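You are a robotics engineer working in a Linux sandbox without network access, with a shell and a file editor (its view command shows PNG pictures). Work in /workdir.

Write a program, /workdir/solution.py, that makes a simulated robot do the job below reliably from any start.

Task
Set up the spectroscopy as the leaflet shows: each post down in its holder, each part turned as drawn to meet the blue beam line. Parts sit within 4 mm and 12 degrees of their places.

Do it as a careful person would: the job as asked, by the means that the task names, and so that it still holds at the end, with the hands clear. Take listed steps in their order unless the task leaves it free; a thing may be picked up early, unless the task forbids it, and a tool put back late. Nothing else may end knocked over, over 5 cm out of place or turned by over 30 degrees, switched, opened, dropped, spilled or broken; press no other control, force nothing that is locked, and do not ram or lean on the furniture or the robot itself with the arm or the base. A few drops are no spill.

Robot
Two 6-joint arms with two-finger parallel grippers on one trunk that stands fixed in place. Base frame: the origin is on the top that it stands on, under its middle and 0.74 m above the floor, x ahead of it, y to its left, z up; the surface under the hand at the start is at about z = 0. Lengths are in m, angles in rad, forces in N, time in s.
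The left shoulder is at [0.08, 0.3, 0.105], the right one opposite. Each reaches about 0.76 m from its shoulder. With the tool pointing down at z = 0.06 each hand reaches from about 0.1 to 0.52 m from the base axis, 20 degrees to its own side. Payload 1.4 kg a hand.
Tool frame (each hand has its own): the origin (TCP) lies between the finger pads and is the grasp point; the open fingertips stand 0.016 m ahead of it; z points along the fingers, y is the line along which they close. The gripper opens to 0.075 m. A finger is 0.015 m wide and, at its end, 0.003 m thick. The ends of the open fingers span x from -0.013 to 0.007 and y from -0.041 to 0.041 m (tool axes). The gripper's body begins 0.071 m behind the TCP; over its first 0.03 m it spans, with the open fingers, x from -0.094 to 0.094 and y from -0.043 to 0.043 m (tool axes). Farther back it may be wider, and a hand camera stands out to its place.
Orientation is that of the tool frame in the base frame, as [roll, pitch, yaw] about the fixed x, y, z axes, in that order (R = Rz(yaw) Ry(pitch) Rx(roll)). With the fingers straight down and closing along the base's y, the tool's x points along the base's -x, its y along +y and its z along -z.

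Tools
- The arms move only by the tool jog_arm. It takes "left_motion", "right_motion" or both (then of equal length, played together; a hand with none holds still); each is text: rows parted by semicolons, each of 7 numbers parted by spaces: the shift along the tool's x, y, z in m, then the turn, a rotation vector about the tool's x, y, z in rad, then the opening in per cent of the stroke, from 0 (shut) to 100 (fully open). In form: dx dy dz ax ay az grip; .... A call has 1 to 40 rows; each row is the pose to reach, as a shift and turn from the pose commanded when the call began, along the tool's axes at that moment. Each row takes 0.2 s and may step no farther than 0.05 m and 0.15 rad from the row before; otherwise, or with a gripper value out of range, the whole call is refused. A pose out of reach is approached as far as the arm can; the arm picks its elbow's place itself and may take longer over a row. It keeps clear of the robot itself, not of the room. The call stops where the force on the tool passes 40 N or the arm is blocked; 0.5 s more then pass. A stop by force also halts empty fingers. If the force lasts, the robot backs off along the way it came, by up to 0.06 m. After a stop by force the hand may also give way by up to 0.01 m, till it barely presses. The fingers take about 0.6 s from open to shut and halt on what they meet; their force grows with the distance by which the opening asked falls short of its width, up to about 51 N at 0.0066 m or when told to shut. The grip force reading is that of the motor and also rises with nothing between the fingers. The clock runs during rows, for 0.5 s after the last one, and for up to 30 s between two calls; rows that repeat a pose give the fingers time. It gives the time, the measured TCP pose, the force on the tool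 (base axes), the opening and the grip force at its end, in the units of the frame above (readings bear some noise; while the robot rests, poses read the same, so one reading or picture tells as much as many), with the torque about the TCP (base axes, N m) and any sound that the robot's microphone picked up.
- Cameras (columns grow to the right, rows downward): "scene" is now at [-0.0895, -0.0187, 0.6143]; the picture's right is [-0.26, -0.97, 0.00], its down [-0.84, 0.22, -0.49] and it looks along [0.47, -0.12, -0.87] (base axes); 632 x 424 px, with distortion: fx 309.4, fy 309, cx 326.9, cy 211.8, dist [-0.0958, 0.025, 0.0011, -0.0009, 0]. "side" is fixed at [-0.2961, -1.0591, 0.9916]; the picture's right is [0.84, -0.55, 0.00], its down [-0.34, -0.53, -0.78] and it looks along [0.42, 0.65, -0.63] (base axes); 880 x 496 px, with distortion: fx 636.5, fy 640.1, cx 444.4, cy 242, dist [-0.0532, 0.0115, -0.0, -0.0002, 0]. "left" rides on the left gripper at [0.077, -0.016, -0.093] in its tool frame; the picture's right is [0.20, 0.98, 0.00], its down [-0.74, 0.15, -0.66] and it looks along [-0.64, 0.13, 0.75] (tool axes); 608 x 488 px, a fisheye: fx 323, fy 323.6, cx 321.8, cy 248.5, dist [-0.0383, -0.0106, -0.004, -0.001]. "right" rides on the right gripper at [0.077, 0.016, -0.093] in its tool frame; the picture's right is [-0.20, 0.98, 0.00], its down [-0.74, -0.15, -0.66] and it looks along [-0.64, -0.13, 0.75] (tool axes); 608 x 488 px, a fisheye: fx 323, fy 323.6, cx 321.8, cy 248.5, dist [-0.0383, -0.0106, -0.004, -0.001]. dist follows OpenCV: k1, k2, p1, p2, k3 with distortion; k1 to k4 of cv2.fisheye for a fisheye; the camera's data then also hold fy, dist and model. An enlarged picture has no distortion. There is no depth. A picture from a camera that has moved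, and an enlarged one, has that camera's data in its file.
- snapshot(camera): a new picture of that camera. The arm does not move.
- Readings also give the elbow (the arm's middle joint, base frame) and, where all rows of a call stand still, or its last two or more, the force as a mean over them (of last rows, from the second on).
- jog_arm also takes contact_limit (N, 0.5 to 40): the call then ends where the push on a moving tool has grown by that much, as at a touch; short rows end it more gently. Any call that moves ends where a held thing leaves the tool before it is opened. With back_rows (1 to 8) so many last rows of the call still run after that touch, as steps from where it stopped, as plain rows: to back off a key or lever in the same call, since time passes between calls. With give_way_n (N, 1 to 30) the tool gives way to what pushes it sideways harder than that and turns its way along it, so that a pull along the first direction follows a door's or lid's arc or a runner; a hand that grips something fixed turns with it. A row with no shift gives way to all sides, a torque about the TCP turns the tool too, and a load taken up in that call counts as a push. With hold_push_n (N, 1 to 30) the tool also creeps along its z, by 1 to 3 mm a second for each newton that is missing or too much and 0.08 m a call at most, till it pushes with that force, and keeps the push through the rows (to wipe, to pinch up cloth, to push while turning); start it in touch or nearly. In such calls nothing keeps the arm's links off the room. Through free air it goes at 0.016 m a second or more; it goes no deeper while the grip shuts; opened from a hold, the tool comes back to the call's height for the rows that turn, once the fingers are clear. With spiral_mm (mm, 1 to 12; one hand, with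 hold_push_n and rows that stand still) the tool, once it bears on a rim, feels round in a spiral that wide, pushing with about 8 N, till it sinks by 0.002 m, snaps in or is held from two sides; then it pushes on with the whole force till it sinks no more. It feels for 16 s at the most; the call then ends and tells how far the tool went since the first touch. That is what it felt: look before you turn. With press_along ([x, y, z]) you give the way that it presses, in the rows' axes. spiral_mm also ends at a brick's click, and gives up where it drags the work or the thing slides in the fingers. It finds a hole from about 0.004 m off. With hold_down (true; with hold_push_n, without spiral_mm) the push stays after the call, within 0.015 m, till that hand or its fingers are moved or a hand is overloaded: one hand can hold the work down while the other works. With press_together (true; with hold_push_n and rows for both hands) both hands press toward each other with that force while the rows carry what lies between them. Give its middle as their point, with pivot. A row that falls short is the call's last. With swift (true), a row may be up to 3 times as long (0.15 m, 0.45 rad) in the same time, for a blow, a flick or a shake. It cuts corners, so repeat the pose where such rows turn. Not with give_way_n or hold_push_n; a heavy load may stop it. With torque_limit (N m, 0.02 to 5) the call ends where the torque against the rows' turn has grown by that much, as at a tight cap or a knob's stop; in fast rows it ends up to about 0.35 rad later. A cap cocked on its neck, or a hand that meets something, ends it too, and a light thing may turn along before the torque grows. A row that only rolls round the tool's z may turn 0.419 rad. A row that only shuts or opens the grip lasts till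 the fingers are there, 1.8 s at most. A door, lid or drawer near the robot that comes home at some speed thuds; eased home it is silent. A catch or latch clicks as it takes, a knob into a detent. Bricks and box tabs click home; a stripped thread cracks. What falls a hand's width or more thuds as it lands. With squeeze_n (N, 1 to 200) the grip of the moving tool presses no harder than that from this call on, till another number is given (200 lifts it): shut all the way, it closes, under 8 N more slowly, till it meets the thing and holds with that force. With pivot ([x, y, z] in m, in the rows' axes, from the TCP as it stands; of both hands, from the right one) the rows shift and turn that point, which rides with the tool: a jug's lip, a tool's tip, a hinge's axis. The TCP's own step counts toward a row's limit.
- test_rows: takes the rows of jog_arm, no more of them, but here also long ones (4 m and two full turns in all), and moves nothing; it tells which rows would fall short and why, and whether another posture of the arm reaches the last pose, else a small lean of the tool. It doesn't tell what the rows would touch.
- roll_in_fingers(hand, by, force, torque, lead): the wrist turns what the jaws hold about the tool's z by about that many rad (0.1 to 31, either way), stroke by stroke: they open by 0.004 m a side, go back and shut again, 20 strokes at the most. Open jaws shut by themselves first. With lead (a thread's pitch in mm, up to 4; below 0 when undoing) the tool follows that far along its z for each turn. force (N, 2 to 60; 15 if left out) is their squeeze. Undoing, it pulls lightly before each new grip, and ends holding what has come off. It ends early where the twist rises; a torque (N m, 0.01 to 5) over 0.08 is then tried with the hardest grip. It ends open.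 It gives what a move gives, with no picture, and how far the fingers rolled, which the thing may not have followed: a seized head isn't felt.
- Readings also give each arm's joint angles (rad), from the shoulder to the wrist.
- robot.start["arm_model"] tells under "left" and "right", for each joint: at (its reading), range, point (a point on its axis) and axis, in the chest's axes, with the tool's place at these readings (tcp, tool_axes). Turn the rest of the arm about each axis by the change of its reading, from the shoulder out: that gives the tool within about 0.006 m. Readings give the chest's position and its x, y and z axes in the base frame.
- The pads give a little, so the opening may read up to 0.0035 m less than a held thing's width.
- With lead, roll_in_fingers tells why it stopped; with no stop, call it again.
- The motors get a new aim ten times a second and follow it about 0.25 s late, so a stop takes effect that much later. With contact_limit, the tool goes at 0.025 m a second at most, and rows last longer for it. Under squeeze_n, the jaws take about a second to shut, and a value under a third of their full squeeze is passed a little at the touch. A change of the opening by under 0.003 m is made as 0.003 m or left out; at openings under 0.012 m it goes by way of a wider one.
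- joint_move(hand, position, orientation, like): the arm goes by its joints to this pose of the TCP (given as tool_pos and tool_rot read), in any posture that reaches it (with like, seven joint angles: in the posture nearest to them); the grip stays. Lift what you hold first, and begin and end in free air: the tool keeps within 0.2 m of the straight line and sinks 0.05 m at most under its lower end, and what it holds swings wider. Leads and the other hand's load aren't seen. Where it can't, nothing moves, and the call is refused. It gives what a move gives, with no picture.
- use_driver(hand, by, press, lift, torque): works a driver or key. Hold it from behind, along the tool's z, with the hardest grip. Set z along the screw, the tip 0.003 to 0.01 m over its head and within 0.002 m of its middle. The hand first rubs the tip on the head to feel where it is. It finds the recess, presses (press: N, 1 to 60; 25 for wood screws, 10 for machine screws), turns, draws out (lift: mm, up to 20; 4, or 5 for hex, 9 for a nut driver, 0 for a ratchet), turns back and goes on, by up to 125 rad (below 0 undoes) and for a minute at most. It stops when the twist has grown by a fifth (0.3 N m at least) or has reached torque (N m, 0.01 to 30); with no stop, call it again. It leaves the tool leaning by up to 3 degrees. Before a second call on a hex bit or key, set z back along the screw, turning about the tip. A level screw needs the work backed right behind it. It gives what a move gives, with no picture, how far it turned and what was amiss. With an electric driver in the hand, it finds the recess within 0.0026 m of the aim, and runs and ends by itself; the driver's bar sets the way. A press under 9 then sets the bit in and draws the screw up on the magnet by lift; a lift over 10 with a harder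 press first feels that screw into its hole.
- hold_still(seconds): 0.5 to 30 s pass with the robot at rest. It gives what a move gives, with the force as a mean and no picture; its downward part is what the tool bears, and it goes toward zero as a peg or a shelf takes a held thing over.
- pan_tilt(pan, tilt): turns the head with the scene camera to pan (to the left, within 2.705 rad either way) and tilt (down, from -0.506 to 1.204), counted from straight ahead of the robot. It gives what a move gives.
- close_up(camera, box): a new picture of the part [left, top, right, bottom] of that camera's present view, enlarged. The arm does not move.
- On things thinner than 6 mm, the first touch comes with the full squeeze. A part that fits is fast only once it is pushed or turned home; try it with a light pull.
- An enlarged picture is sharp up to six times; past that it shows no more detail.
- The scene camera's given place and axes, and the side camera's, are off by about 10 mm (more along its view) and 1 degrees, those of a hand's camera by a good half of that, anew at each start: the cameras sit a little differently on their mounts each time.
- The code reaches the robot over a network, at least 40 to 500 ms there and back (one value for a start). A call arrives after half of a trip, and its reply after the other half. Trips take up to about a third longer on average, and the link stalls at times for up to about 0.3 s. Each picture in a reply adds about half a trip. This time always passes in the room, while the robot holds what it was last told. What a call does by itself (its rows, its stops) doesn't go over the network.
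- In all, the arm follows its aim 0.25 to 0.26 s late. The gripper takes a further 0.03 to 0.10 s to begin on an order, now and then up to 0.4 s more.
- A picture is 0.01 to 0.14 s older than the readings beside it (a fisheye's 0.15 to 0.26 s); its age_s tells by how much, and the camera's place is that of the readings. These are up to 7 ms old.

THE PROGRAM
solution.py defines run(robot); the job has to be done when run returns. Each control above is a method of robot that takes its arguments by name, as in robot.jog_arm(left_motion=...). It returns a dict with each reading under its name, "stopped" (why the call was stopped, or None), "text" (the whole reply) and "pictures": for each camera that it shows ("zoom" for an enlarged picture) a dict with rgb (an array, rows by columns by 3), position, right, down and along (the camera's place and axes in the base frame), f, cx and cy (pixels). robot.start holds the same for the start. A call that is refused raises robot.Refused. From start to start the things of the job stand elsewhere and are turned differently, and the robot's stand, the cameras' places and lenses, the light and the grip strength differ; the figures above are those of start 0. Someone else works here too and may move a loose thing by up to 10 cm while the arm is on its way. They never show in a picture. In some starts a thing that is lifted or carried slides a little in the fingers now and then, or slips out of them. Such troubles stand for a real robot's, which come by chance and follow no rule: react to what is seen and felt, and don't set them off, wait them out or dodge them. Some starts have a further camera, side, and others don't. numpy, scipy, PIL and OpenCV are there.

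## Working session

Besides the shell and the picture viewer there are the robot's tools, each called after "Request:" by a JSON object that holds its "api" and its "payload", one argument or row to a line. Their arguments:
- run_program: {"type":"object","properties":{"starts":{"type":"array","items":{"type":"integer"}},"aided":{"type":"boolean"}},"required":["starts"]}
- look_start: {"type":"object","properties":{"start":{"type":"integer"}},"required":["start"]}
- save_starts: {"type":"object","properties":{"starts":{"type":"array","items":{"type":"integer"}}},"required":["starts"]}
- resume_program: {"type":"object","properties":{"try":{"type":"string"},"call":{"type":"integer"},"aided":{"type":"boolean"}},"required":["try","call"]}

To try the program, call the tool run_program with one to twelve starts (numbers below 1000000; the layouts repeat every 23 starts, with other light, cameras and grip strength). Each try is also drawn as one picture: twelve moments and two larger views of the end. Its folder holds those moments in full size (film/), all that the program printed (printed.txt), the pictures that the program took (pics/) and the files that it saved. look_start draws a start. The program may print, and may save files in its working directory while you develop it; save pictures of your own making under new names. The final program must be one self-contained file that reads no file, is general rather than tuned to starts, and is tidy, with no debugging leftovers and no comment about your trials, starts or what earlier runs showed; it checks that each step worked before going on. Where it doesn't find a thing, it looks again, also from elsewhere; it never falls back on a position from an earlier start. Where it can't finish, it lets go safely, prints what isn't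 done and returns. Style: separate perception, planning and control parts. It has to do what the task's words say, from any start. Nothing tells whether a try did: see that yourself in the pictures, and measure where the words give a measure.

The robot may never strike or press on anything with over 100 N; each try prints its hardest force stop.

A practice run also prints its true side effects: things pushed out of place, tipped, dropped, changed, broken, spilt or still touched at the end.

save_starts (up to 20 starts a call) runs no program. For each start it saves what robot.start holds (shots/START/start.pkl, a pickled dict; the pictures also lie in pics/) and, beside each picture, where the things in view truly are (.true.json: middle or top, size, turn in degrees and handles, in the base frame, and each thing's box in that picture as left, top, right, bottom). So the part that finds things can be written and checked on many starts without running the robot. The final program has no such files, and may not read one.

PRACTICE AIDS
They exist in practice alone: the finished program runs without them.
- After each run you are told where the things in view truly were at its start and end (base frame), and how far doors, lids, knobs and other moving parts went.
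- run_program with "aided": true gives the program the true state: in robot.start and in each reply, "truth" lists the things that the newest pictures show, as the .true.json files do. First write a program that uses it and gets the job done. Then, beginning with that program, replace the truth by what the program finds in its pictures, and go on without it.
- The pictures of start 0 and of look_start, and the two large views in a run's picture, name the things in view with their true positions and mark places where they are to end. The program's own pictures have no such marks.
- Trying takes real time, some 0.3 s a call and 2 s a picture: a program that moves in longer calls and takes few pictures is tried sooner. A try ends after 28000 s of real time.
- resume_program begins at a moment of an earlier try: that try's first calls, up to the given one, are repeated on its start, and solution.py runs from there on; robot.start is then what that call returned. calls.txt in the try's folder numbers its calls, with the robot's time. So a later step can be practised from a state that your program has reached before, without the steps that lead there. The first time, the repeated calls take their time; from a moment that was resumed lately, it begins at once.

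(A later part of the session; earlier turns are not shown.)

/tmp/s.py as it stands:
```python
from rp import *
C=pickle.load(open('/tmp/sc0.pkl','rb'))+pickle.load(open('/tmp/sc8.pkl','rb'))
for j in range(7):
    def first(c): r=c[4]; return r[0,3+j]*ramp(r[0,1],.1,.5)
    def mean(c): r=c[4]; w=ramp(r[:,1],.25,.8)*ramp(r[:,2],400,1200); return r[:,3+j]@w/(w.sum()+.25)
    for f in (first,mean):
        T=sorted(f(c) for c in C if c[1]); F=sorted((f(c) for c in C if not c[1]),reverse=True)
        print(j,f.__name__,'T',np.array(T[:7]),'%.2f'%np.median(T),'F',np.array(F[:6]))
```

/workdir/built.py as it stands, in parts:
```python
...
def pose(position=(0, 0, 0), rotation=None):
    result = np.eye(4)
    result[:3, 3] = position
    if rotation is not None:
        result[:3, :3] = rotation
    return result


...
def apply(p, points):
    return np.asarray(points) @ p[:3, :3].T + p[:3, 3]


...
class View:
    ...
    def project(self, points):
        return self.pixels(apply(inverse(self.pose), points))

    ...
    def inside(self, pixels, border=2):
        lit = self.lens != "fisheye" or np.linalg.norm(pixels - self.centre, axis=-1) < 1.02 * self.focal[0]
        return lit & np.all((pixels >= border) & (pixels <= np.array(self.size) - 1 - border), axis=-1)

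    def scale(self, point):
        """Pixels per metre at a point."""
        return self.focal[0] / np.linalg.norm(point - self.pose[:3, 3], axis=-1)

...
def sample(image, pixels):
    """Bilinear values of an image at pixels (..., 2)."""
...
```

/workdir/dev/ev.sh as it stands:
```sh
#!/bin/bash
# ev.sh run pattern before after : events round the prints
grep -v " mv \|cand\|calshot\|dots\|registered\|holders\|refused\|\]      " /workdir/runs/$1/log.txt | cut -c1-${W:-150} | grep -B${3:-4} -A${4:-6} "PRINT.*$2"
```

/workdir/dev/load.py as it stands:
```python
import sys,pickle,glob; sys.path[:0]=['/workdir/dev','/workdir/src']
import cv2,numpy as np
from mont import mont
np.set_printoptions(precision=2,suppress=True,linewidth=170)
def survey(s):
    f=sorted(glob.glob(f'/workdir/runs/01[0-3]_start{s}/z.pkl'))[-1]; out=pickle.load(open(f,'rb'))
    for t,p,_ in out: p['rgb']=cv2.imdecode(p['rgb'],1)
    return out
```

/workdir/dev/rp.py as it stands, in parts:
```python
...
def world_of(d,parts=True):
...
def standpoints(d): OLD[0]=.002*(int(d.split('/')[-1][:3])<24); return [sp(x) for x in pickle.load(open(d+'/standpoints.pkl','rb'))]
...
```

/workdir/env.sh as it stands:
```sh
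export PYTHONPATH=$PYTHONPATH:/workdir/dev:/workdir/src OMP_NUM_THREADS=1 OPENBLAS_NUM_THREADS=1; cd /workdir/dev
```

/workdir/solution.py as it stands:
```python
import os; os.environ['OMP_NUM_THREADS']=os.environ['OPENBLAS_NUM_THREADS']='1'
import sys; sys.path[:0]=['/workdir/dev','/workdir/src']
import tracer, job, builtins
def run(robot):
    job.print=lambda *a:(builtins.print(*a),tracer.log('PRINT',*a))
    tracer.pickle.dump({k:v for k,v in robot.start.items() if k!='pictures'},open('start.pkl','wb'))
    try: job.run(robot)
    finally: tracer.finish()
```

Request:
{"api": "run_program", "payload": {
  "starts": [141,150,151,152,155,156,157,160]
}}

```text
start 141: the program ran to its end; ended at 1356 s after 741 calls; force stops 0; side effects: none; picture: runs/033_start141/film.png
truly, at the start (base frame, m): spectroscopy breadboard middle [0.258, -0.031, 0.028], turned -6.0 degrees; cell cradle middle [0.172, 0.367, 0.036], turned -36.0 degrees; red mirror middle [0.379, 0.365, 0.022], turned 34.0 degrees; cube table middle [0.293, 0.381, 0.035], turned -61.0 degrees; red mirror middle [0.53, -0.429, 0.022], turned 168.0 degrees; green detector middle [0.29, -0.22, 0.053], turned 104.0 degrees; blue collimator middle [0.174, 0.22, 0.046], turned -40.0 degrees; gold waveplate middle [0.476, 0.109, 0.048], turned -93.0 degrees; black iris middle [0.478, -0.114, 0.051], turned -149.0 degrees; red mirror middle [0.512, -0.332, 0.022], turned 58.0 degrees; polarising cube middle [0.44, -0.455, 0.01], turned -107.0 degrees; vapour cell middle [0.201, -0.367, 0.013], turned 31.0 degrees; heater jacket middle [0.401, -0.219, 0.016], turned -3.0 degrees; optics stand middle [0.408, -0.317, 0.013], turned -90.0 degrees; optics stand middle [0.375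, 0.235, 0.013], turned -90.0 degrees; cell rest middle [0.29, -0.325, 0.007], turned -90.0 degrees
truly, at the end (base frame, m): spectroscopy breadboard middle [0.258, -0.031, 0.028], turned -6.0 degrees; cell cradle middle [0.223, 0.045, 0.061], turned -4.0 degrees; red mirror middle [0.133, 0.055, 0.074], turned 84.0 degrees; cube table middle [0.307, 0.037, 0.061], turned -7.0 degrees; red mirror middle [0.373, -0.135, 0.074], turned -141.0 degrees; green detector middle [0.3, -0.033, 0.078], turned 174.0 degrees; blue collimator middle [0.132, -0.09, 0.072], turned 84.0 degrees; gold waveplate middle [0.213, -0.098, 0.074], turned -96.0 degrees; black iris middle [0.288, -0.106, 0.076], turned -96.0 degrees; red mirror middle [0.391, 0.048, 0.074], turned -51.0 degrees; polarising cube middle [0.307, 0.037, 0.101], turned -7.0 degrees; vapour cell middle [0.224, 0.045, 0.102], turned 175.0 degrees; heater jacket middle [0.223, 0.045, 0.103], turned -5.0 degrees; optics stand middle [0.375, 0.235, 0.013], turned -90.0 degrees
the mirror is not where it was
All parts are set up.

start 150: the program ran to its end; ended at 1614 s after 942 calls; force stops 0; side effects: none; picture: runs/033_start150/film.png
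truly, at the start (base frame, m): spectroscopy breadboard middle [0.33, -0.04, 0.028], turned -90.0 degrees; cell cradle middle [0.513, 0.311, 0.036], turned 105.0 degrees; red mirror middle [0.095, 0.111, 0.022], turned 160.0 degrees; cube table middle [0.254, 0.366, 0.035], turned 159.0 degrees; red mirror middle [0.48, -0.178, 0.026], turned 159.0 degrees; green detector middle [0.198, -0.468, 0.053], turned 169.0 degrees; blue collimator middle [0.269, 0.166, 0.046], turned -37.0 degrees; gold waveplate middle [0.171, 0.217, 0.048], turned 15.0 degrees; black iris middle [0.501, -0.314, 0.051], turned 90.0 degrees; red mirror middle [0.458, -0.454, 0.022], turned 154.0 degrees; polarising cube middle [0.596, -0.337, 0.01], turned 106.0 degrees; vapour cell middle [0.113, -0.128, 0.013], turned 47.0 degrees; heater jacket middle [0.334, -0.462, 0.016], turned 128.0 degrees; optics stand middle [0.375, 0.235, 0.013], turned -90.0 degrees; cell rest middle [0.29, -0.325, 0.007], turned -90.0 degrees; optics stand middle [0.408, -0.317, 0.013], turned -90.0 degrees
truly, at the end (base frame, m): spectroscopy breadboard middle [0.33, -0.04, 0.028], turned -90.0 degrees; cell cradle middle [0.402, 0.002, 0.061], turned 91.0 degrees; red mirror middle [0.402, 0.093, 0.074], turned 1.0 degrees; cube table middle [0.402, -0.082, 0.061], turned 89.0 degrees; red mirror middle [0.238, -0.165, 0.074], turned 135.0 degrees; green detector middle [0.332, -0.082, 0.078], turned 90.0 degrees; blue collimator middle [0.258, 0.079, 0.072], turned 0.0 degrees; gold waveplate middle [0.258, -0.002, 0.074], turned 0.0 degrees; black iris middle [0.258, -0.078, 0.076], turned 180.0 degrees; red mirror middle [0.422, -0.165, 0.074], turned -135.0 degrees; polarising cube middle [0.402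, -0.082, 0.101], turned 89.0 degrees; vapour cell middle [0.403, 0.002, 0.102], turned 91.0 degrees; heater jacket middle [0.402, 0.002, 0.103], turned -89.0 degrees; optics stand middle [0.375, 0.235, 0.013], turned -90.0 degrees; cell rest middle [0.29, -0.325, 0.007], turned -90.0 degrees; optics stand middle [0.408, -0.317, 0.013], turned -90.0 degrees
the hand was held up on its way to the mirror
the cube lies differently than planned for
the mirror slipped out of the fingers
the cube is not where it was
the jacket slipped out of the fingers
All parts are set up.

start 151: the program ran to its end; ended at 1531 s after 810 calls; force stops 0; side effects: none; picture: runs/033_start151/film.png
truly, at the start (base frame, m): spectroscopy breadboard middle [0.31, -0.243, 0.028], turned -92.0 degrees; cell cradle middle [0.204, 0.074, 0.036], turned 127.0 degrees; red mirror middle [0.478, 0.182, 0.022], turned 94.0 degrees; cube table middle [0.49, 0.076, 0.035], turned 145.0 degrees; red mirror middle [0.161, -0.575, 0.022], turned -3.0 degrees; green detector middle [0.55, -0.637, 0.053], turned 15.0 degrees; blue collimator middle [0.083, -0.104, 0.046], turned -100.0 degrees; gold waveplate middle [0.437, -0.053, 0.048], turned 104.0 degrees; black iris middle [0.151, -0.413, 0.051], turned -33.0 degrees; red mirror middle [0.334, -0.383, 0.046], turned -179.0 degrees; polarising cube middle [0.301, -0.639, 0.01], turned -2.0 degrees; vapour cell middle [0.516, -0.549, 0.013], turned 94.0 degrees; heater jacket middle [0.381, -0.672, 0.016], turned -30.0 degrees; spectroscopy leaflet middle [0.611, -0.201, 0.133], turned -95.0 degrees; optics stand middle [0.408, -0.517, 0.013], turned -90.0 degrees; optics stand middle [0.375, 0.035, 0.013], turned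 -90.0 degrees
truly, at the end (base frame, m): spectroscopy breadboard middle [0.31, -0.243, 0.028], turned -92.0 degrees; cell cradle middle [0.383, -0.203, 0.061], turned 89.0 degrees; red mirror middle [0.215, -0.366, 0.074], turned 134.0 degrees; cube table middle [0.381, -0.287, 0.061], turned -2.0 degrees; red mirror middle [0.399, -0.37, 0.074], turned -136.0 degrees; green detector middle [0.312, -0.285, 0.078], turned 89.0 degrees; blue collimator middle [0.242, -0.122, 0.072], turned -2.0 degrees; gold waveplate middle [0.239, -0.203, 0.074], turned 179.0 degrees; black iris middle [0.237, -0.279, 0.076], turned -2.0 degrees; red mirror middle [0.386, -0.112, 0.074], turned -1.0 degrees; polarising cube middle [0.381, -0.287, 0.101], turned 88.0 degrees; vapour cell middle [0.382, -0.203, 0.103], turned -91.0 degrees; heater jacket middle [0.382, -0.203, 0.104], turned 89.0 degrees
All parts are set up.

start 152: the program ran to its end; ended at 1420 s after 782 calls; force stops 0; side effects: none; picture: runs/033_start152/film.png
truly, at the start (base frame, m): spectroscopy breadboard middle [0.243, 0.077, 0.028], turned -91.0 degrees; cell cradle middle [0.214, 0.324, 0.036], turned -160.0 degrees; red mirror middle [0.592, 0.344, 0.022], turned -11.0 degrees; cube table middle [0.38, 0.488, 0.035], turned 96.0 degrees; red mirror middle [0.198, -0.253, 0.022], turned -30.0 degrees; green detector middle [0.324, -0.436, 0.053], turned 8.0 degrees; blue collimator middle [0.268, 0.459, 0.046], turned -103.0 degrees; gold waveplate middle [0.406, 0.158, 0.048], turned 106.0 degrees; black iris middle [0.433, -0.352, 0.051], turned 161.0 degrees; red mirror middle [0.54, -0.246, 0.026], turned 64.0 degrees; polarising cube middle [0.416, -0.066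, 0.01], turned -3.0 degrees; vapour cell middle [0.434, 0.042, 0.013], turned 85.0 degrees; heater jacket middle [0.207, -0.131, 0.016], turned 150.0 degrees; optics stand middle [0.375, 0.335, 0.013], turned -90.0 degrees; optics stand middle [0.408, -0.217, 0.013], turned -90.0 degrees; cell rest middle [0.29, -0.225, 0.007], turned -90.0 degrees
truly, at the end (base frame, m): spectroscopy breadboard middle [0.243, 0.077, 0.028], turned -91.0 degrees; cell cradle middle [0.315, 0.118, 0.061], turned 87.0 degrees; red mirror middle [0.316, 0.209, 0.074], turned 0.0 degrees; cube table middle [0.314, 0.034, 0.061], turned -1.0 degrees; red mirror middle [0.149, -0.047, 0.074], turned 134.0 degrees; green detector middle [0.245, 0.035, 0.078], turned 90.0 degrees; blue collimator middle [0.172, 0.197, 0.072], turned -1.0 degrees; gold waveplate middle [0.171, 0.116, 0.074], turned 180.0 degrees; black iris middle [0.17, 0.04, 0.076], turned 180.0 degrees; red mirror middle [0.333, -0.049, 0.074], turned -135.0 degrees; polarising cube middle [0.314, 0.034, 0.101], turned -92.0 degrees; vapour cell middle [0.315, 0.118, 0.102], turned 88.0 degrees; heater jacket middle [0.315, 0.118, 0.103], turned 88.0 degrees; optics stand middle [0.375, 0.335, 0.013], turned -90.0 degrees; cell rest middle [0.29, -0.225, 0.007], turned -90.0 degrees
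there is no room for the fingers at the cube
All parts are set up.

start 155: the program ran to its end; ended at 1367 s after 822 calls; force stops 0; side effects: none; picture: runs/033_start155/film.png
truly, at the start (base frame, m): spectroscopy breadboard middle [0.303, -0.183, 0.028], turned 6.0 degrees; cell cradle middle [0.174, -0.008, 0.036], turned -179.0 degrees; red mirror middle [0.342, 0.166, 0.022], turned -33.0 degrees; cube table middle [0.427, 0.155, 0.035], turned -70.0 degrees; red mirror middle [0.124, -0.491, 0.022], turned 25.0 degrees; green detector middle [0.16, -0.357, 0.053], turned -25.0 degrees; blue collimator middle [0.2, 0.128, 0.046], turned -28.0 degrees; gold waveplate middle [0.561, -0.067, 0.048], turned 62.0 degrees; black iris middle [0.23, -0.518, 0.051], turned 37.0 degrees; red mirror middle [0.256, -0.627, 0.022], turned 8.0 degrees; polarising cube middle [0.425, -0.657, 0.01], turned 68.0 degrees; vapour cell middle [0.299, -0.36, 0.013], turned 8.0 degrees; heater jacket middle [0.541, -0.619, 0.016], turned -169.0 degrees; spectroscopy leaflet middle [0.611, -0.328, 0.133], turned -95.0 degrees; optics stand middle [0.408, -0.517, 0.013], turned -90.0 degrees; cell rest middle [0.29, -0.525, 0.007], turned -90.0 degrees
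truly, at the end (base frame, m): spectroscopy breadboard middle [0.303, -0.183, 0.028], turned 6.0 degrees; cell cradle middle [0.253, -0.116, 0.061], turned -173.0 degrees; red mirror middle [0.163, -0.126, 0.074], turned 96.0 degrees; cube table middle [0.337, -0.106, 0.061], turned -82.0 degrees; red mirror middle [0.417, -0.077, 0.074], turned -39.0 degrees; green detector middle [0.345, -0.176, 0.078], turned -173.0 degrees; blue collimator middle [0.193, -0.268, 0.072], turned 97.0 degrees; gold waveplate middle [0.273, -0.259, 0.074], turned 96.0 degrees; black iris middle [0.349, -0.25, 0.076], turned 96.0 degrees; red mirror middle [0.437, -0.261, 0.074], turned -130.0 degrees; polarising cube middle [0.337, -0.106, 0.101], turned -172.0 degrees; vapour cell middle [0.254, -0.116, 0.101], turned 7.0 degrees; heater jacket middle [0.254, -0.116, 0.103], turned -173.0 degrees
there is no room for the fingers at the cube
All parts are set up.

start 156: the program ran to its end; ended at 1230 s after 724 calls; force stops 0; side effects: none; picture: runs/033_start156/film.png
truly, at the start (base frame, m): spectroscopy breadboard middle [0.372, 0.256, 0.028], turned -90.0 degrees; cell cradle middle [0.588, 0.546, 0.036], turned 3.0 degrees; red mirror middle [0.435, 0.671, 0.022], turned -171.0 degrees; cube table middle [0.207, 0.178, 0.035], turned -153.0 degrees; red mirror middle [0.357, -0.144, 0.022], turned -50.0 degrees; green detector middle [0.443, 0.053, 0.053], turned -32.0 degrees; blue collimator middle [0.149, 0.573, 0.046], turned 81.0 degrees; gold waveplate middle [0.451, 0.452, 0.048], turned 130.0 degrees; black iris middle [0.292, 0.06, 0.051], turned 131.0 degrees; red mirror middle [0.119, 0.03, 0.022], turned -61.0 degrees;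 polarising cube middle [0.103, -0.107, 0.01], turned -138.0 degrees; vapour cell middle [0.28, -0.039, 0.02], turned -99.0 degrees; heater jacket middle [0.141, -0.229, 0.016], turned 147.0 degrees; spectroscopy leaflet middle [0.619, 0.288, 0.133], turned -91.0 degrees; optics stand middle [0.375, 0.535, 0.013], turned -90.0 degrees; optics stand middle [0.408, -0.017, 0.013], turned -90.0 degrees
truly, at the end (base frame, m): spectroscopy breadboard middle [0.372, 0.256, 0.028], turned -90.0 degrees; cell cradle middle [0.444, 0.298, 0.061], turned 91.0 degrees; red mirror middle [0.28, 0.131, 0.074], turned 135.0 degrees; cube table middle [0.444, 0.214, 0.061], turned -180.0 degrees; red mirror middle [0.444, 0.389, 0.074], turned 0.0 degrees; green detector middle [0.374, 0.214, 0.078], turned 90.0 degrees; blue collimator middle [0.3, 0.375, 0.072], turned 0.0 degrees; gold waveplate middle [0.3, 0.294, 0.074], turned -180.0 degrees; black iris middle [0.3, 0.218, 0.076], turned -180.0 degrees; red mirror middle [0.464, 0.131, 0.074], turned -135.0 degrees; polarising cube middle [0.444, 0.214, 0.101], turned -90.0 degrees; vapour cell middle [0.443, 0.298, 0.101], turned -90.0 degrees; heater jacket middle [0.443, 0.298, 0.103], turned -89.0 degrees
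All parts are set up.

start 157: the program ran to its end; ended at 1315 s after 709 calls; force stops 0; side effects: none; picture: runs/033_start157/film.png
truly, at the start (base frame, m): spectroscopy breadboard middle [0.265, -0.086, 0.028], turned -89.0 degrees; cell cradle middle [0.405, 0.185, 0.04], turned -90.0 degrees; red mirror middle [0.519, 0.277, 0.022], turned 108.0 degrees; cube table middle [0.125, 0.115, 0.035], turned -164.0 degrees; red mirror middle [0.456, -0.518, 0.022], turned -114.0 degrees; green detector middle [0.094, -0.443, 0.053], turned -146.0 degrees; blue collimator middle [0.139, 0.201, 0.046], turned 105.0 degrees; gold waveplate middle [0.238, 0.315, 0.048], turned 52.0 degrees; black iris middle [0.226, -0.302, 0.051], turned 7.0 degrees; red mirror middle [0.4, -0.409, 0.053], turned -90.0 degrees; polarising cube middle [0.422, -0.27, 0.01], turned 51.0 degrees; vapour cell middle [0.173, -0.485, 0.013], turned 166.0 degrees; heater jacket middle [0.567, -0.288, 0.016], turned 124.0 degrees; optics stand middle [0.358, -0.368, 0.013], turned -90.0 degrees; optics stand middle [0.325, 0.185, 0.013], turned -90.0 degrees; cell rest middle [0.24, -0.375, 0.007], turned -90.0 degrees
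truly, at the end (base frame, m): spectroscopy breadboard middle [0.265, -0.086, 0.028], turned -89.0 degrees; cell cradle middle [0.337, -0.043, 0.061], turned -89.0 degrees; red mirror middle [0.176, -0.213, 0.074], turned 137.0 degrees; cube table middle [0.338, -0.127, 0.061], turned -90.0 degrees; red mirror middle [0.359, -0.209, 0.074], turned -135.0 degrees; green detector middle [0.269, -0.128, 0.078], turned 92.0 degrees; blue collimator middle [0.192, 0.032, 0.072], turned 1.0 degrees; gold waveplate middle [0.193, -0.049, 0.074], turned 1.0 degrees; black iris middle [0.194, -0.125, 0.076], turned 0.0 degrees; red mirror middle [0.335, 0.048, 0.074], turned 0.0 degrees; polarising cube middle [0.338, -0.127, 0.101], turned 90.0 degrees; vapour cell middle [0.337, -0.043, 0.102], turned -89.0 degrees; heater jacket middle [0.337, -0.043, 0.103], turned -89.0 degrees; optics stand middle [0.357, -0.368, 0.013], turned -90.0 degrees
the fingers did not close on the cube as they should
the cube is not where it was
there is no free path
there is no free path
All parts are set up.

start 160: the program ran to its end; ended at 1382 s after 769 calls; force stops 0; side effects: none; picture: runs/033_start160/film.png
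truly, at the start (base frame, m): spectroscopy breadboard middle [0.257, 0.019, 0.028], turned 1.0 degrees; cell cradle middle [0.304, 0.379, 0.036], turned 44.0 degrees; red mirror middle [0.167, 0.221, 0.022], turned 149.0 degrees; cube table middle [0.37, 0.19, 0.039], turned -90.0 degrees; red mirror middle [0.571, -0.39, 0.022], turned 111.0 degrees; green detector middle [0.147, -0.227, 0.053], turned -15.0 degrees; blue collimator middle [0.398, 0.389, 0.046], turned 174.0 degrees; gold waveplate middle [0.386, 0.334, 0.048], turned -26.0 degrees; black iris middle [0.101, -0.174, 0.051], turned -102.0 degrees; red mirror middle [0.41, -0.167, 0.022], turned -173.0 degrees; polarising cube middle [0.543, -0.311, 0.01], turned -104.0 degrees; vapour cell middle [0.234, -0.41, 0.013], turned 175.0 degrees; heater jacket middle [0.363, -0.436, 0.016], turned -22.0 degrees; optics stand middle [0.375, 0.235, 0.013], turned -90.0 degrees; cell rest middle [0.29, -0.325, 0.007], turned -90.0 degrees; optics stand middle [0.408, -0.317, 0.013], turned -90.0 degrees
truly, at the end (base frame, m): spectroscopy breadboard middle [0.257, 0.019, 0.028], turned 1.0 degrees; cell cradle middle [0.214, 0.091, 0.061], turned 1.0 degrees; red mirror middle [0.38, 0.112, 0.074], turned -44.0 degrees; cube table middle [0.298, 0.092, 0.061], turned -89.0 degrees; red mirror middle [0.383, -0.071, 0.074], turned -134.0 degrees; green detector middle [0.299, 0.022, 0.078], turned 180.0 degrees; blue collimator middle [0.138, -0.054, 0.072], turned 90.0 degrees; gold waveplate middle [0.219, -0.053, 0.074], turned -89.0 degrees; black iris middle [0.295, -0.053, 0.076], turned -89.0 degrees; red mirror middle [0.123, 0.09, 0.074], turned 91.0 degrees; polarising cube middle [0.298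, 0.092, 0.101], turned -179.0 degrees; vapour cell middle [0.214, 0.091, 0.102], turned 1.0 degrees; heater jacket middle [0.214, 0.09, 0.103], turned -179.0 degrees; cell rest middle [0.29, -0.325, 0.007], turned -90.0 degrees; optics stand middle [0.408, -0.317, 0.013], turned -90.0 degrees; optics stand middle [0.375, 0.235, 0.013], turned -90.0 degrees
All parts are set up.
```

```bash
cd /workdir; . ./env.sh; ls ../runs | tail -9; W=165 ./ev.sh 033_start157 "" 5 6
```

```text
032_start150
033_start141
033_start150
033_start151
033_start152
033_start155
033_start156
033_start157
033_start160
[ 511  560]   line 0 [ 77 -26   0   0   0   0   0   0 -25 -26   0   0]
[ 511  560]   update cube 0.56 sight 1.00 [ 0.3  0.  -0.1] [-0.3  0.2 -0.1] at [ 424.7 -267.1   10.1] v035_cube
[ 515  566]   line 0 [ 77 -27   0   0   0   0   0   0 -25 -25   0   0]
[ 515  566]   update cube 0.55 sight 1.00 [ 0.1  0.  -0.1] [-0.3  0.1 -0. ] at [ 424.8 -267.1   10. ] v036_cube
[ 522  580]  closed cube width 0.0 of 20.0 [-0.6 -0.1 -0.7] [0.1 0.2 0. ]
[ 524  585] PRINT the fingers did not close on the cube as they should
[ 524  585] PLAN cube 7.0 R w20/36/36 lean 14/15 goal
[ 527  588]   line 0 [12  0  0  0  0  0  0  0  0  0  0  0]
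[ 528  588]   update cube 0.02 sight 1.00 [-5.7  5.6 -0. ] [ 0.5  0.4 -0.8] at [ 419.1 -261.5   10. ] v037_cube
[ 528  588] PRINT the cube is not where it was
[ 550  594] world 3 1 []
[ 551  594] PLAN cube 11.8 R w20/36/36 lean 29/30 goal
[ 556  623]   line 0 [ 77 -26   0   0   0   0   0   0 -25 -25   0   0]
[ 556  623]   update cube 0.59 sight 1.00 [ 0.3  0.2 -0.2] [-0.1  0.  -0.6] at [ 517.2 -255.6   10. ] v038_cube
[ 560  630]   line 0 [ 75 -26   0   0   0   0   0   0 -25 -24   0   0]
[ 560  630]   update cube 0.61 sight 1.00 [ 0.2  0.1 -0.1] [ 0.1 -0.   0.3] at [ 517.4 -255.5    9.9] v039_cube
--
[ 641  730]  down to -1.5 [-0.1 -0.4  0.7] [ 0.2 -0.2  0.1] F [-1.2 -0.5  1.1]
[ 643  732]  down to -2.5 [-0.2 -0.3  0.6] [ 0.2 -0.2  0.3] F [ 0.5 -0.1  1.4]
[ 648  739]   update cell 0.59 sight 0.92 [-0.4 -2.   1.6] [-0.3 -0.4  0.1] at [337.3 -42.1 103.1] v053_cell
[ 649  739] PLAN front mirror 24.2 L w50/58/66 lean 15/15 table, R w50/66/66 lean 45/45 H6, R w40/56/56 lean 15/15 goal
[ 652  746]    route 176 lack 16.8
[ 652  746] PRINT there is no free path
[ 654  746] PLAN front mirror 28.9 L w12/28/28 lean 30/30 table, L w50/66/66 lean 0/0 table, R w50/66/66 lean 45/45 H6, R w40/56/56 lean 15/15 goal
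[ 658  746] PLAN front mirror 27.0 L w12/28/28 lean 44/44 table, R w50/66/66 lean 45/45 H6, R w40/56/56 lean 10/10 goal
[ 666  760]   update mirror 0.49 sight 1.00 [0. 0. 0.] [-0.1 -0.1 -0.4] at [517.1 279.7  22.2] v054_mirror
[ 670  767]   update mirror 0.51 sight 0.86 [0. 0. 0.] [-0.2  0.2 -0.1] at [517.1 279.7  22.2] v055_mirror
[ 674  774]  closed mirror width 11.6 of 12.7 [ 0.7 -0.3  0.1] [-0.1  0.   0.2]
[ 678  777]   inhand 0.40 0.40 [-0.2  0.1 -0. ] [-0.1  0.3 -0.4] v056_held
--
[ 977 1122]  down to -8.5 [ 0.7 -3.6  5.4] [-1.7 -0.4 -0.1] F [ 2.  -3.8  6.5]
[ 984 1128]   update collimator 0.58 sight 0.88 [ 0.1 -0.6 -0.8] [-0.1  0.   0.1] at [191.8  32.8  70.9] v089_collimator
[ 985 1128] PLAN jacket 17.7 R w53/61/69 lean 14/15 table, R w35/51/51 lean 15/14 goal
[ 993 1142]   update jacket 0.80 sight 1.00 [0. 0. 0.] [-0.1  0.1  0.1] at [ 570.3 -284.4   16.2] v090_jacket
[ 994 1142]    route 176 lack 11.0
[ 994 1142] PRINT there is no free path
[ 995 1142] PLAN jacket 19.2 R w53/69/69 lean 43/45 table, R w35/51/51 lean 15/14 goal
[ 995 1142] PLAN jacket 19.2 R w53/69/69 lean 43/45 table, R w35/51/51 lean 15/14 goal
[1001 1152]   update jacket 0.77 sight 1.00 [0. 0. 0.] [ 0.1 -0.1  0.1] at [ 570.3 -284.4   16.2] v091_jacket
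[1005 1158]   update jacket 0.73 sight 1.00 [0. 0. 0.] [ 0.3 -0.3  0.1] at [ 570.3 -284.4   16.2] v092_jacket
[1009 1166]  closed jacket width 52.7 of 53.0 [-0.7 -0.1  0.1] [0.  0.2 0.2]
[1014 1169]   inhand 0.77 0.77 [-0.4  0.   0.2] [ 0.1 -0.4 -0.2] v093_held
--
[1141 1307]   review iris 0.55 w3.0 [-0.  -0.1 -0.2] [0.2 0.  0.4]
[1141 1307]   review mirror 0.36 w1.8 [-0.1  0.1 -0.1] [ 0.1  0.2 -0.1]
[1141 1307]   review cradle 0.32 w1.0 [0. 0. 0.] [0. 0. 0.]
[1141 1307]   line 0 [ 74 -25   0   0 -54 -63   0   0   0   0   0   0]
[1141 1307]   review cube 0.31 w2.0 [-0.2  0.9 -0. ] [-0.3  0.3  2.9]
[1145 1314] PRINT All parts are set up.
[1145 1314] RSS 361 CPU 88
```

```bash
cd /workdir; . ./env.sh; W=165 ./ev.sh 033_start150 "" 4 5 | head -120; echo ======; W=165 ./ev.sh 033_start152 "room" 4 5;  echo ======; W=165 ./ev.sh 033_start155 "room" 4 5
```

```text
[ 203  180] world 3 1 []
[ 205  180] PLAN early mirror, later 8.6, now 3.6 R w44/52/60 lean 0/0 table
[ 210  190]   update mirror 0.41 sight 1.00 [ 0. -0.  0.] [-0.2 -0.  -0.1] at [ 474.9 -179.7   27.3] v001_mirror
[ 213  196]   update mirror 0.49 sight 1.00 [0. 0. 0.] [ 0.1 -0.1  0. ] at [ 474.9 -179.7   27.3] v002_mirror
[ 220  208] PRINT the hand was held up on its way to the mirror
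[ 222  208] PLAN early cube, later inf, now 1.2 R w20/36/36 lean 0/0 table
[ 224  208]    route 17 lack 1.7
[ 231  222]   line 4 [-19 -28 -25 -25   0   0   0   0   0   0   0   0]
[ 231  222]   update cube 0.30 sight 0.67 [-6.1  3.1 -4.4] [-0.7 -6.4 -0.5] at [ 262.6 -136.8   26.2] v003_cube
[ 231  222] PRINT the cube lies differently than planned for
[ 231  222] PLAN end mirror 12.5 L w50/66/66 lean 30/60 H0, L~ w44/60/60 lean 15/15 goal
[ 239  236]   update mirror 0.38 sight 1.00 [0.7 0.3 0.1] [0.1 0.2 0.4] at [ 95.3 107.5  22.2] v004_mirror
[ 243  241]   update mirror 0.37 sight 1.00 [-0.   0.2 -0.1] [0.2 0.  0.1] at [ 95.3 107.7  22.1] v005_mirror
[ 247  248]  closed mirror width 50.8 of 50.7 [-0.3  0.5 -0.1] [-0.2  0.2 -0.3]
[ 251  251]   inhand 0.46 0.46 [ 0.6  0.3 -0.3] [ 0.2 -0.  -0.1] v006_held
--
[ 751  841]   update mirror 0.51 sight 1.00 [ 0.3 -0.7 -0.1] [0.  0.1 0.2] at [ 478.1 -181.7   23.7] v058_mirror
[ 755  847]   update mirror 0.49 sight 0.91 [ 0.4  0.4 -0.1] [-0.  0.  0.] at [ 478.5 -181.4   23.5] v059_mirror
[ 760  855]  closed mirror width 11.5 of 12.7 [-0.2 -0.   0.7] [0.  0.  0.1]
[ 764  858]   inhand 0.46 0.46 [-0.2 -0.1 -0.4] [ 0.3 -0.1  0.1] v060_held
[ 767  863] PRINT the mirror slipped out of the fingers
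[ 815  921] world 3 1 []
[ 817  921] PLAN front mirror 23.8 R w12/20/28 lean 42/42 table, L w44/60/60 lean 50/40 H4, R~ w40/56/56 lean 10/10 goal
[ 823  931]   update mirror 0.44 sight 0.99 [-0.7 -0.9 -1.8] [-0.1  0.2 -0.1] at [ 463.5 -197.5   25.5] v061_mirror
[ 827  936]   update mirror 0.46 sight 0.82 [ 0.   0.  -0.5] [-0.2 -0.  -0.1] at [ 463.5 -197.5   25. ] v062_mirror
[ 832  945]  closed mirror width 11.9 of 12.7 [-0.4  0.8  0.1] [-0.1  0.1  0. ]
--
[1004 1124]   update mirror 0.47 sight 0.95 [ 0.5 -0.4  0.5] [ 0.  -0.1 -0.4] at [ 238.3 -165.7   74.7] v077_mirror
[1015 1124] PLAN cube 46.5 R w20/36/36 lean 12/10 table, R w20/36/36 lean 39/50 table, R w20/36/36 lean 34/55 goal
[1023 1140]   line 0 [12  0  0  0  0  0  0  0  0  0  0  0]
[1023 1140]   update cube 0.00 sight 0.07 [0. 0. 0.] [0. 0. 0.] at [ 262.6 -136.8   26.2] v078_cube
[1023 1140] PRINT the cube is not where it was
[1037 1158]   review cube 0.29 w0.9 [ 4.1 -1.7 -0. ] [0.9 0.7 0.1]
[1059 1167] world 3 1 []
[1060 1167] PLAN cube 7.3 R w20/36/36 lean 19/19 goal
[1065 1189]   line 0 [ 73 -24   0   0 -25 -26   0   0   0   0   0   0]
[1065 1189]   update cube 0.57 sight 1.00 [ 0.3 -0.7  0.8] [0.2 0.2 0.8] at [ 593.9 -341.9   10.9] v079_cube
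--
[1267 1422]   update jacket 0.68 sight 1.00 [-0.4 -0.5  0.3] [-0.2  0.6 -0.3] at [ 331.  -465.4   15.5] v105_jacket
[1271 1427]   update jacket 0.72 sight 1.00 [-0.1 -0.2  0.2] [-0.   0.1  0. ] at [ 330.9 -465.5   15.8] v106_jacket
[1275 1434]  closed jacket width 34.9 of 35.0 [-0.6  0.  -1.3] [0.2 0.1 0.2]
[1280 1438]   inhand 0.69 0.69 [ 0.5 -0.3 -0.4] [-0.1 -0.3  0.1] v107_held
[1284 1444] PRINT the jacket slipped out of the fingers
[1304 1448] world 3 1 []
[1304 1448] PLAN jacket 5.4 R w35/51/51 lean 29/29 goal
[1310 1473]   update jacket 0.73 sight 0.98 [ 0.  -0.3 -0. ] [-0.4  0.3 -0.4] at [ 376.7 -436.1   16. ] v108_jacket
[1313 1478]   update jacket 0.71 sight 0.95 [-0.1 -0.2 -0.1] [ 0.  0. -0.] at [ 376.6 -436.3   15.9] v109_jacket
[1317 1485]  closed jacket width 34.9 of 35.0 [-0.3  1.  -0.9] [-0.   0.1  0. ]
--
[1437 1607]   review mirror 0.40 w3.0 [-0.9  0.3  0.3] [ 0.3  0.7 -0.2]
[1437 1607]   line 0 [165 -74   0   0   0   0   0   0 -14 -38   0   0]
[1437 1607]   review cube 0.36 w2.4 [ 0.4 -0.4 -0.4] [-1.8  0.2 -1. ]
[1437 1607]   review jacket 0.63 w3.4 [ 0.5 -0.1 -0.2] [-0.  -1.1 -0.3]
[1440 1614] PRINT All parts are set up.
[1440 1614] RSS 651 CPU 157
======
[ 757  853] PLAN cube 9.3 L w20/36/36 lean 15/15 goal
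[ 770  861]    route 53 lack -1.3
[ 779  887]   line 0 [ 67 -25   0   0 -25 -28   0   0   0   0   0   0]
[ 779  887]   update cube 0.49 sight 1.00 [ 0.2 -0.3 -1. ] [0.6 0.2 0.4] at [414.1 -79.6   8.8] v062_cube
[ 779  887] PRINT there is no room for the fingers at the cube
[ 779  887] PLAN cube 9.4 R w20/36/36 lean 15/15 goal
[ 787  901]   line 0 [ 76 -26 -28 -26   0   0   0   0   0   0   0   0]
[ 787  901]   update cube 0.45 sight 1.00 [0. 0. 0.] [-0.4  0.1  0.3] at [414.1 -79.6   8.8] v063_cube
[ 791  908]   line 0 [ 78 -27 -28 -25   0   0   0   0   0   0   0   0]
[ 791  908]   update cube 0.54 sight 1.00 [ 0.5 -0.3 -1. ] [-0.3 -0.   0.3] at [414.6 -80.    7.8] v064_cube
======
[ 534  620]   update detector 0.59 sight 0.87 [ 0.3  0.3 -0.9] [-0.5 -0.3 -0.6] at [ 346.  -170.5   77.3] v048_detector
[ 534  620] PLAN cube 7.8 R w20/36/36 lean 29/29 goal
[ 541  632]   line 0 [ 56 -27   0   0   0   0 -26 -27   0   0   0   0]
[ 541  632]   update cube 0.50 sight 1.00 [-0.2 -0.1  0.1] [ 0.3  0.3 -0.1] at [ 429.3 -652.4   10.3] v049_cube
[ 541  632] PRINT there is no room for the fingers at the cube
[ 541  632] PLAN cube 7.8 R w20/36/36 lean 29/30 goal
[ 545  638]   line 0 [ 77 -25   0   0 -24 -26   0   0   0   0   0   0]
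[ 545  638]   update cube 0.60 sight 1.00 [0.  0.  0.2] [-0.1  0.2  0.6] at [ 429.3 -652.4   10.5] v050_cube
[ 549  646]   line 0 [ 75 -25   0   0 -25 -25   0   0   0   0   0   0]
[ 549  646]   update cube 0.62 sight 1.00 [-0.   0.1  0.4] [0.  0.1 0.2] at [ 429.2 -652.3   10.9] v051_cube
```

```bash
cd /workdir; ls pics | head -50
```

```text
a.png
b.png
f.png
```

```bash
cd /workdir; . ./env.sh
python - <<'E'
from rp import *
d='/workdir/runs/033_start151'
arms,W=world_of(d); S=standpoints(d); L=W.leaflet[0].pose
ys,zs=np.meshgrid(np.linspace(210,-210,1400),np.linspace(302,0,1006))
P=apply(L,(np.stack([0*ys,ys,zs],-1)@LEAN.T)*MM)
best=np.zeros(ys.shape); im=np.zeros(ys.shape+(3,),np.float32)
for v in [v for s in S for v in s[0]]:
    px=v.project(P); sc=v.scale(P.reshape(-1,3)).reshape(ys.shape)*v.inside(px)*(((P-v.pose[:3,3])@v.pose[:3,2])>0.05)
    m=sc>best; im[m]=sample(v.rgb,px)[m]; best[m]=sc[m]
cv2.imwrite('/workdir/pics/a.png',im[...,::-1])
E
ls ../runs/033_start151/pics | head -30
```

```text
000_left.json
000_left.png
000_right.json
000_right.png
000_scene.json
000_scene.png
000_side.json
000_side.png
006_scene.json
006_scene.png
007_zoom.json
007_zoom.png
008_zoom.json
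008_zoom.png
009_zoom.json
009_zoom.png
011_scene.json
011_scene.png
012_zoom.json
012_zoom.png
013_zoom.json
013_zoom.png
014_zoom.json
014_zoom.png
016_scene.json
016_scene.png
017_zoom.json
017_zoom.png
018_zoom.json
018_zoom.png[ WARN:0@7.481] global loadsave.cpp:1063 imwrite_ Unsupported depth image for selected encoder is fallbacked to CV_8U.
```

View /workdir/pics/a.png

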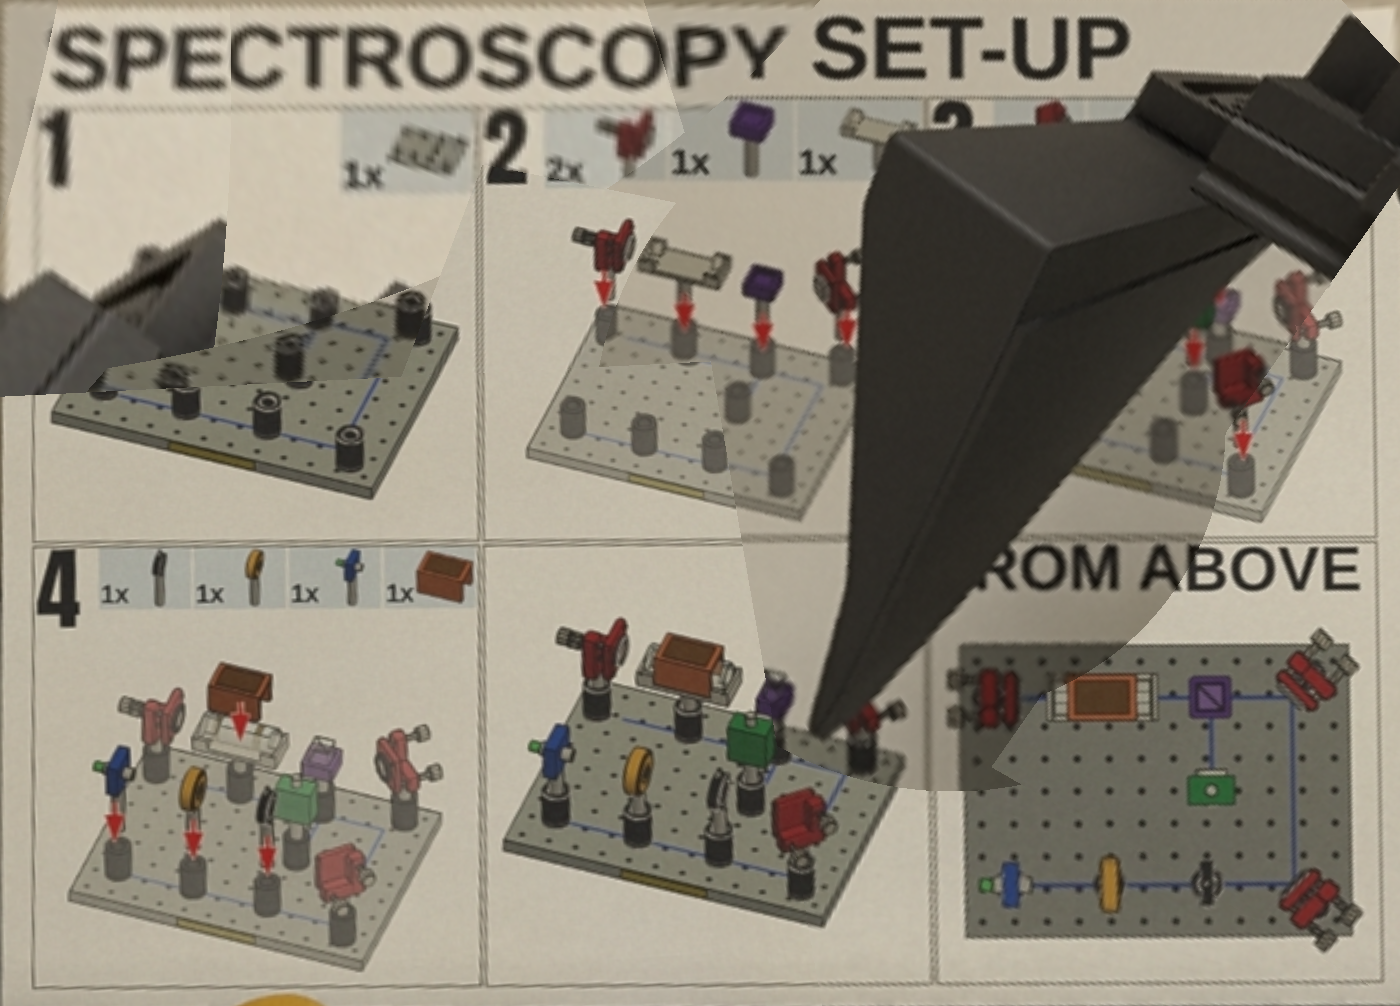

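```bash
cd /workdir; . ./env.sh; python build.py; rm -rf ../src_bak14; cp -r ../src ../src_bak14; cp /workdir/built.py /workdir/solution.py; cp /workdir/built.py /workdir/built_034.py; cd /workdir; grep -n "trace\|open(\|pickle\|/workdir\|import " solution.py; head -40 solution.py
```

```text
2994 lines
unused local open_maps _version
7:from functools import cached_property, lru_cache
9:import cv2
10:import numpy as np
11:from scipy.optimize import least_squares
12:from scipy.spatial import ConvexHull, cKDTree
13:from scipy.spatial.transform import Rotation
"""Sets up the spectroscopy of the leaflet on the breadboard.

Perception fits models of the board and of the parts to the pictures of the head and the hands. Planning chains
grasps and free paths that take each part to its place. Control carries these out, steering by the hand's camera
and by touch, and looks at the outcome of each step before the next one begins.
"""
from functools import cached_property, lru_cache

import cv2
import numpy as np
from scipy.optimize import least_squares
from scipy.spatial import ConvexHull, cKDTree
from scipy.spatial.transform import Rotation


# ======================================================================
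# What can go wrong
# ======================================================================

class Trouble(Exception):
    """A step did not go as planned. Trying it the same way again counts as costlier by so much."""

    cost = 2.0


class Barred(Trouble):
    """The arm can't get to a pose."""

    cost = 8.0


class Changed(Trouble):
    """Things are not as they were when the step was planned."""

    cost = 0.3


class BoardInDoubt(Trouble):
    """The breadboard may not be where it was."""
```

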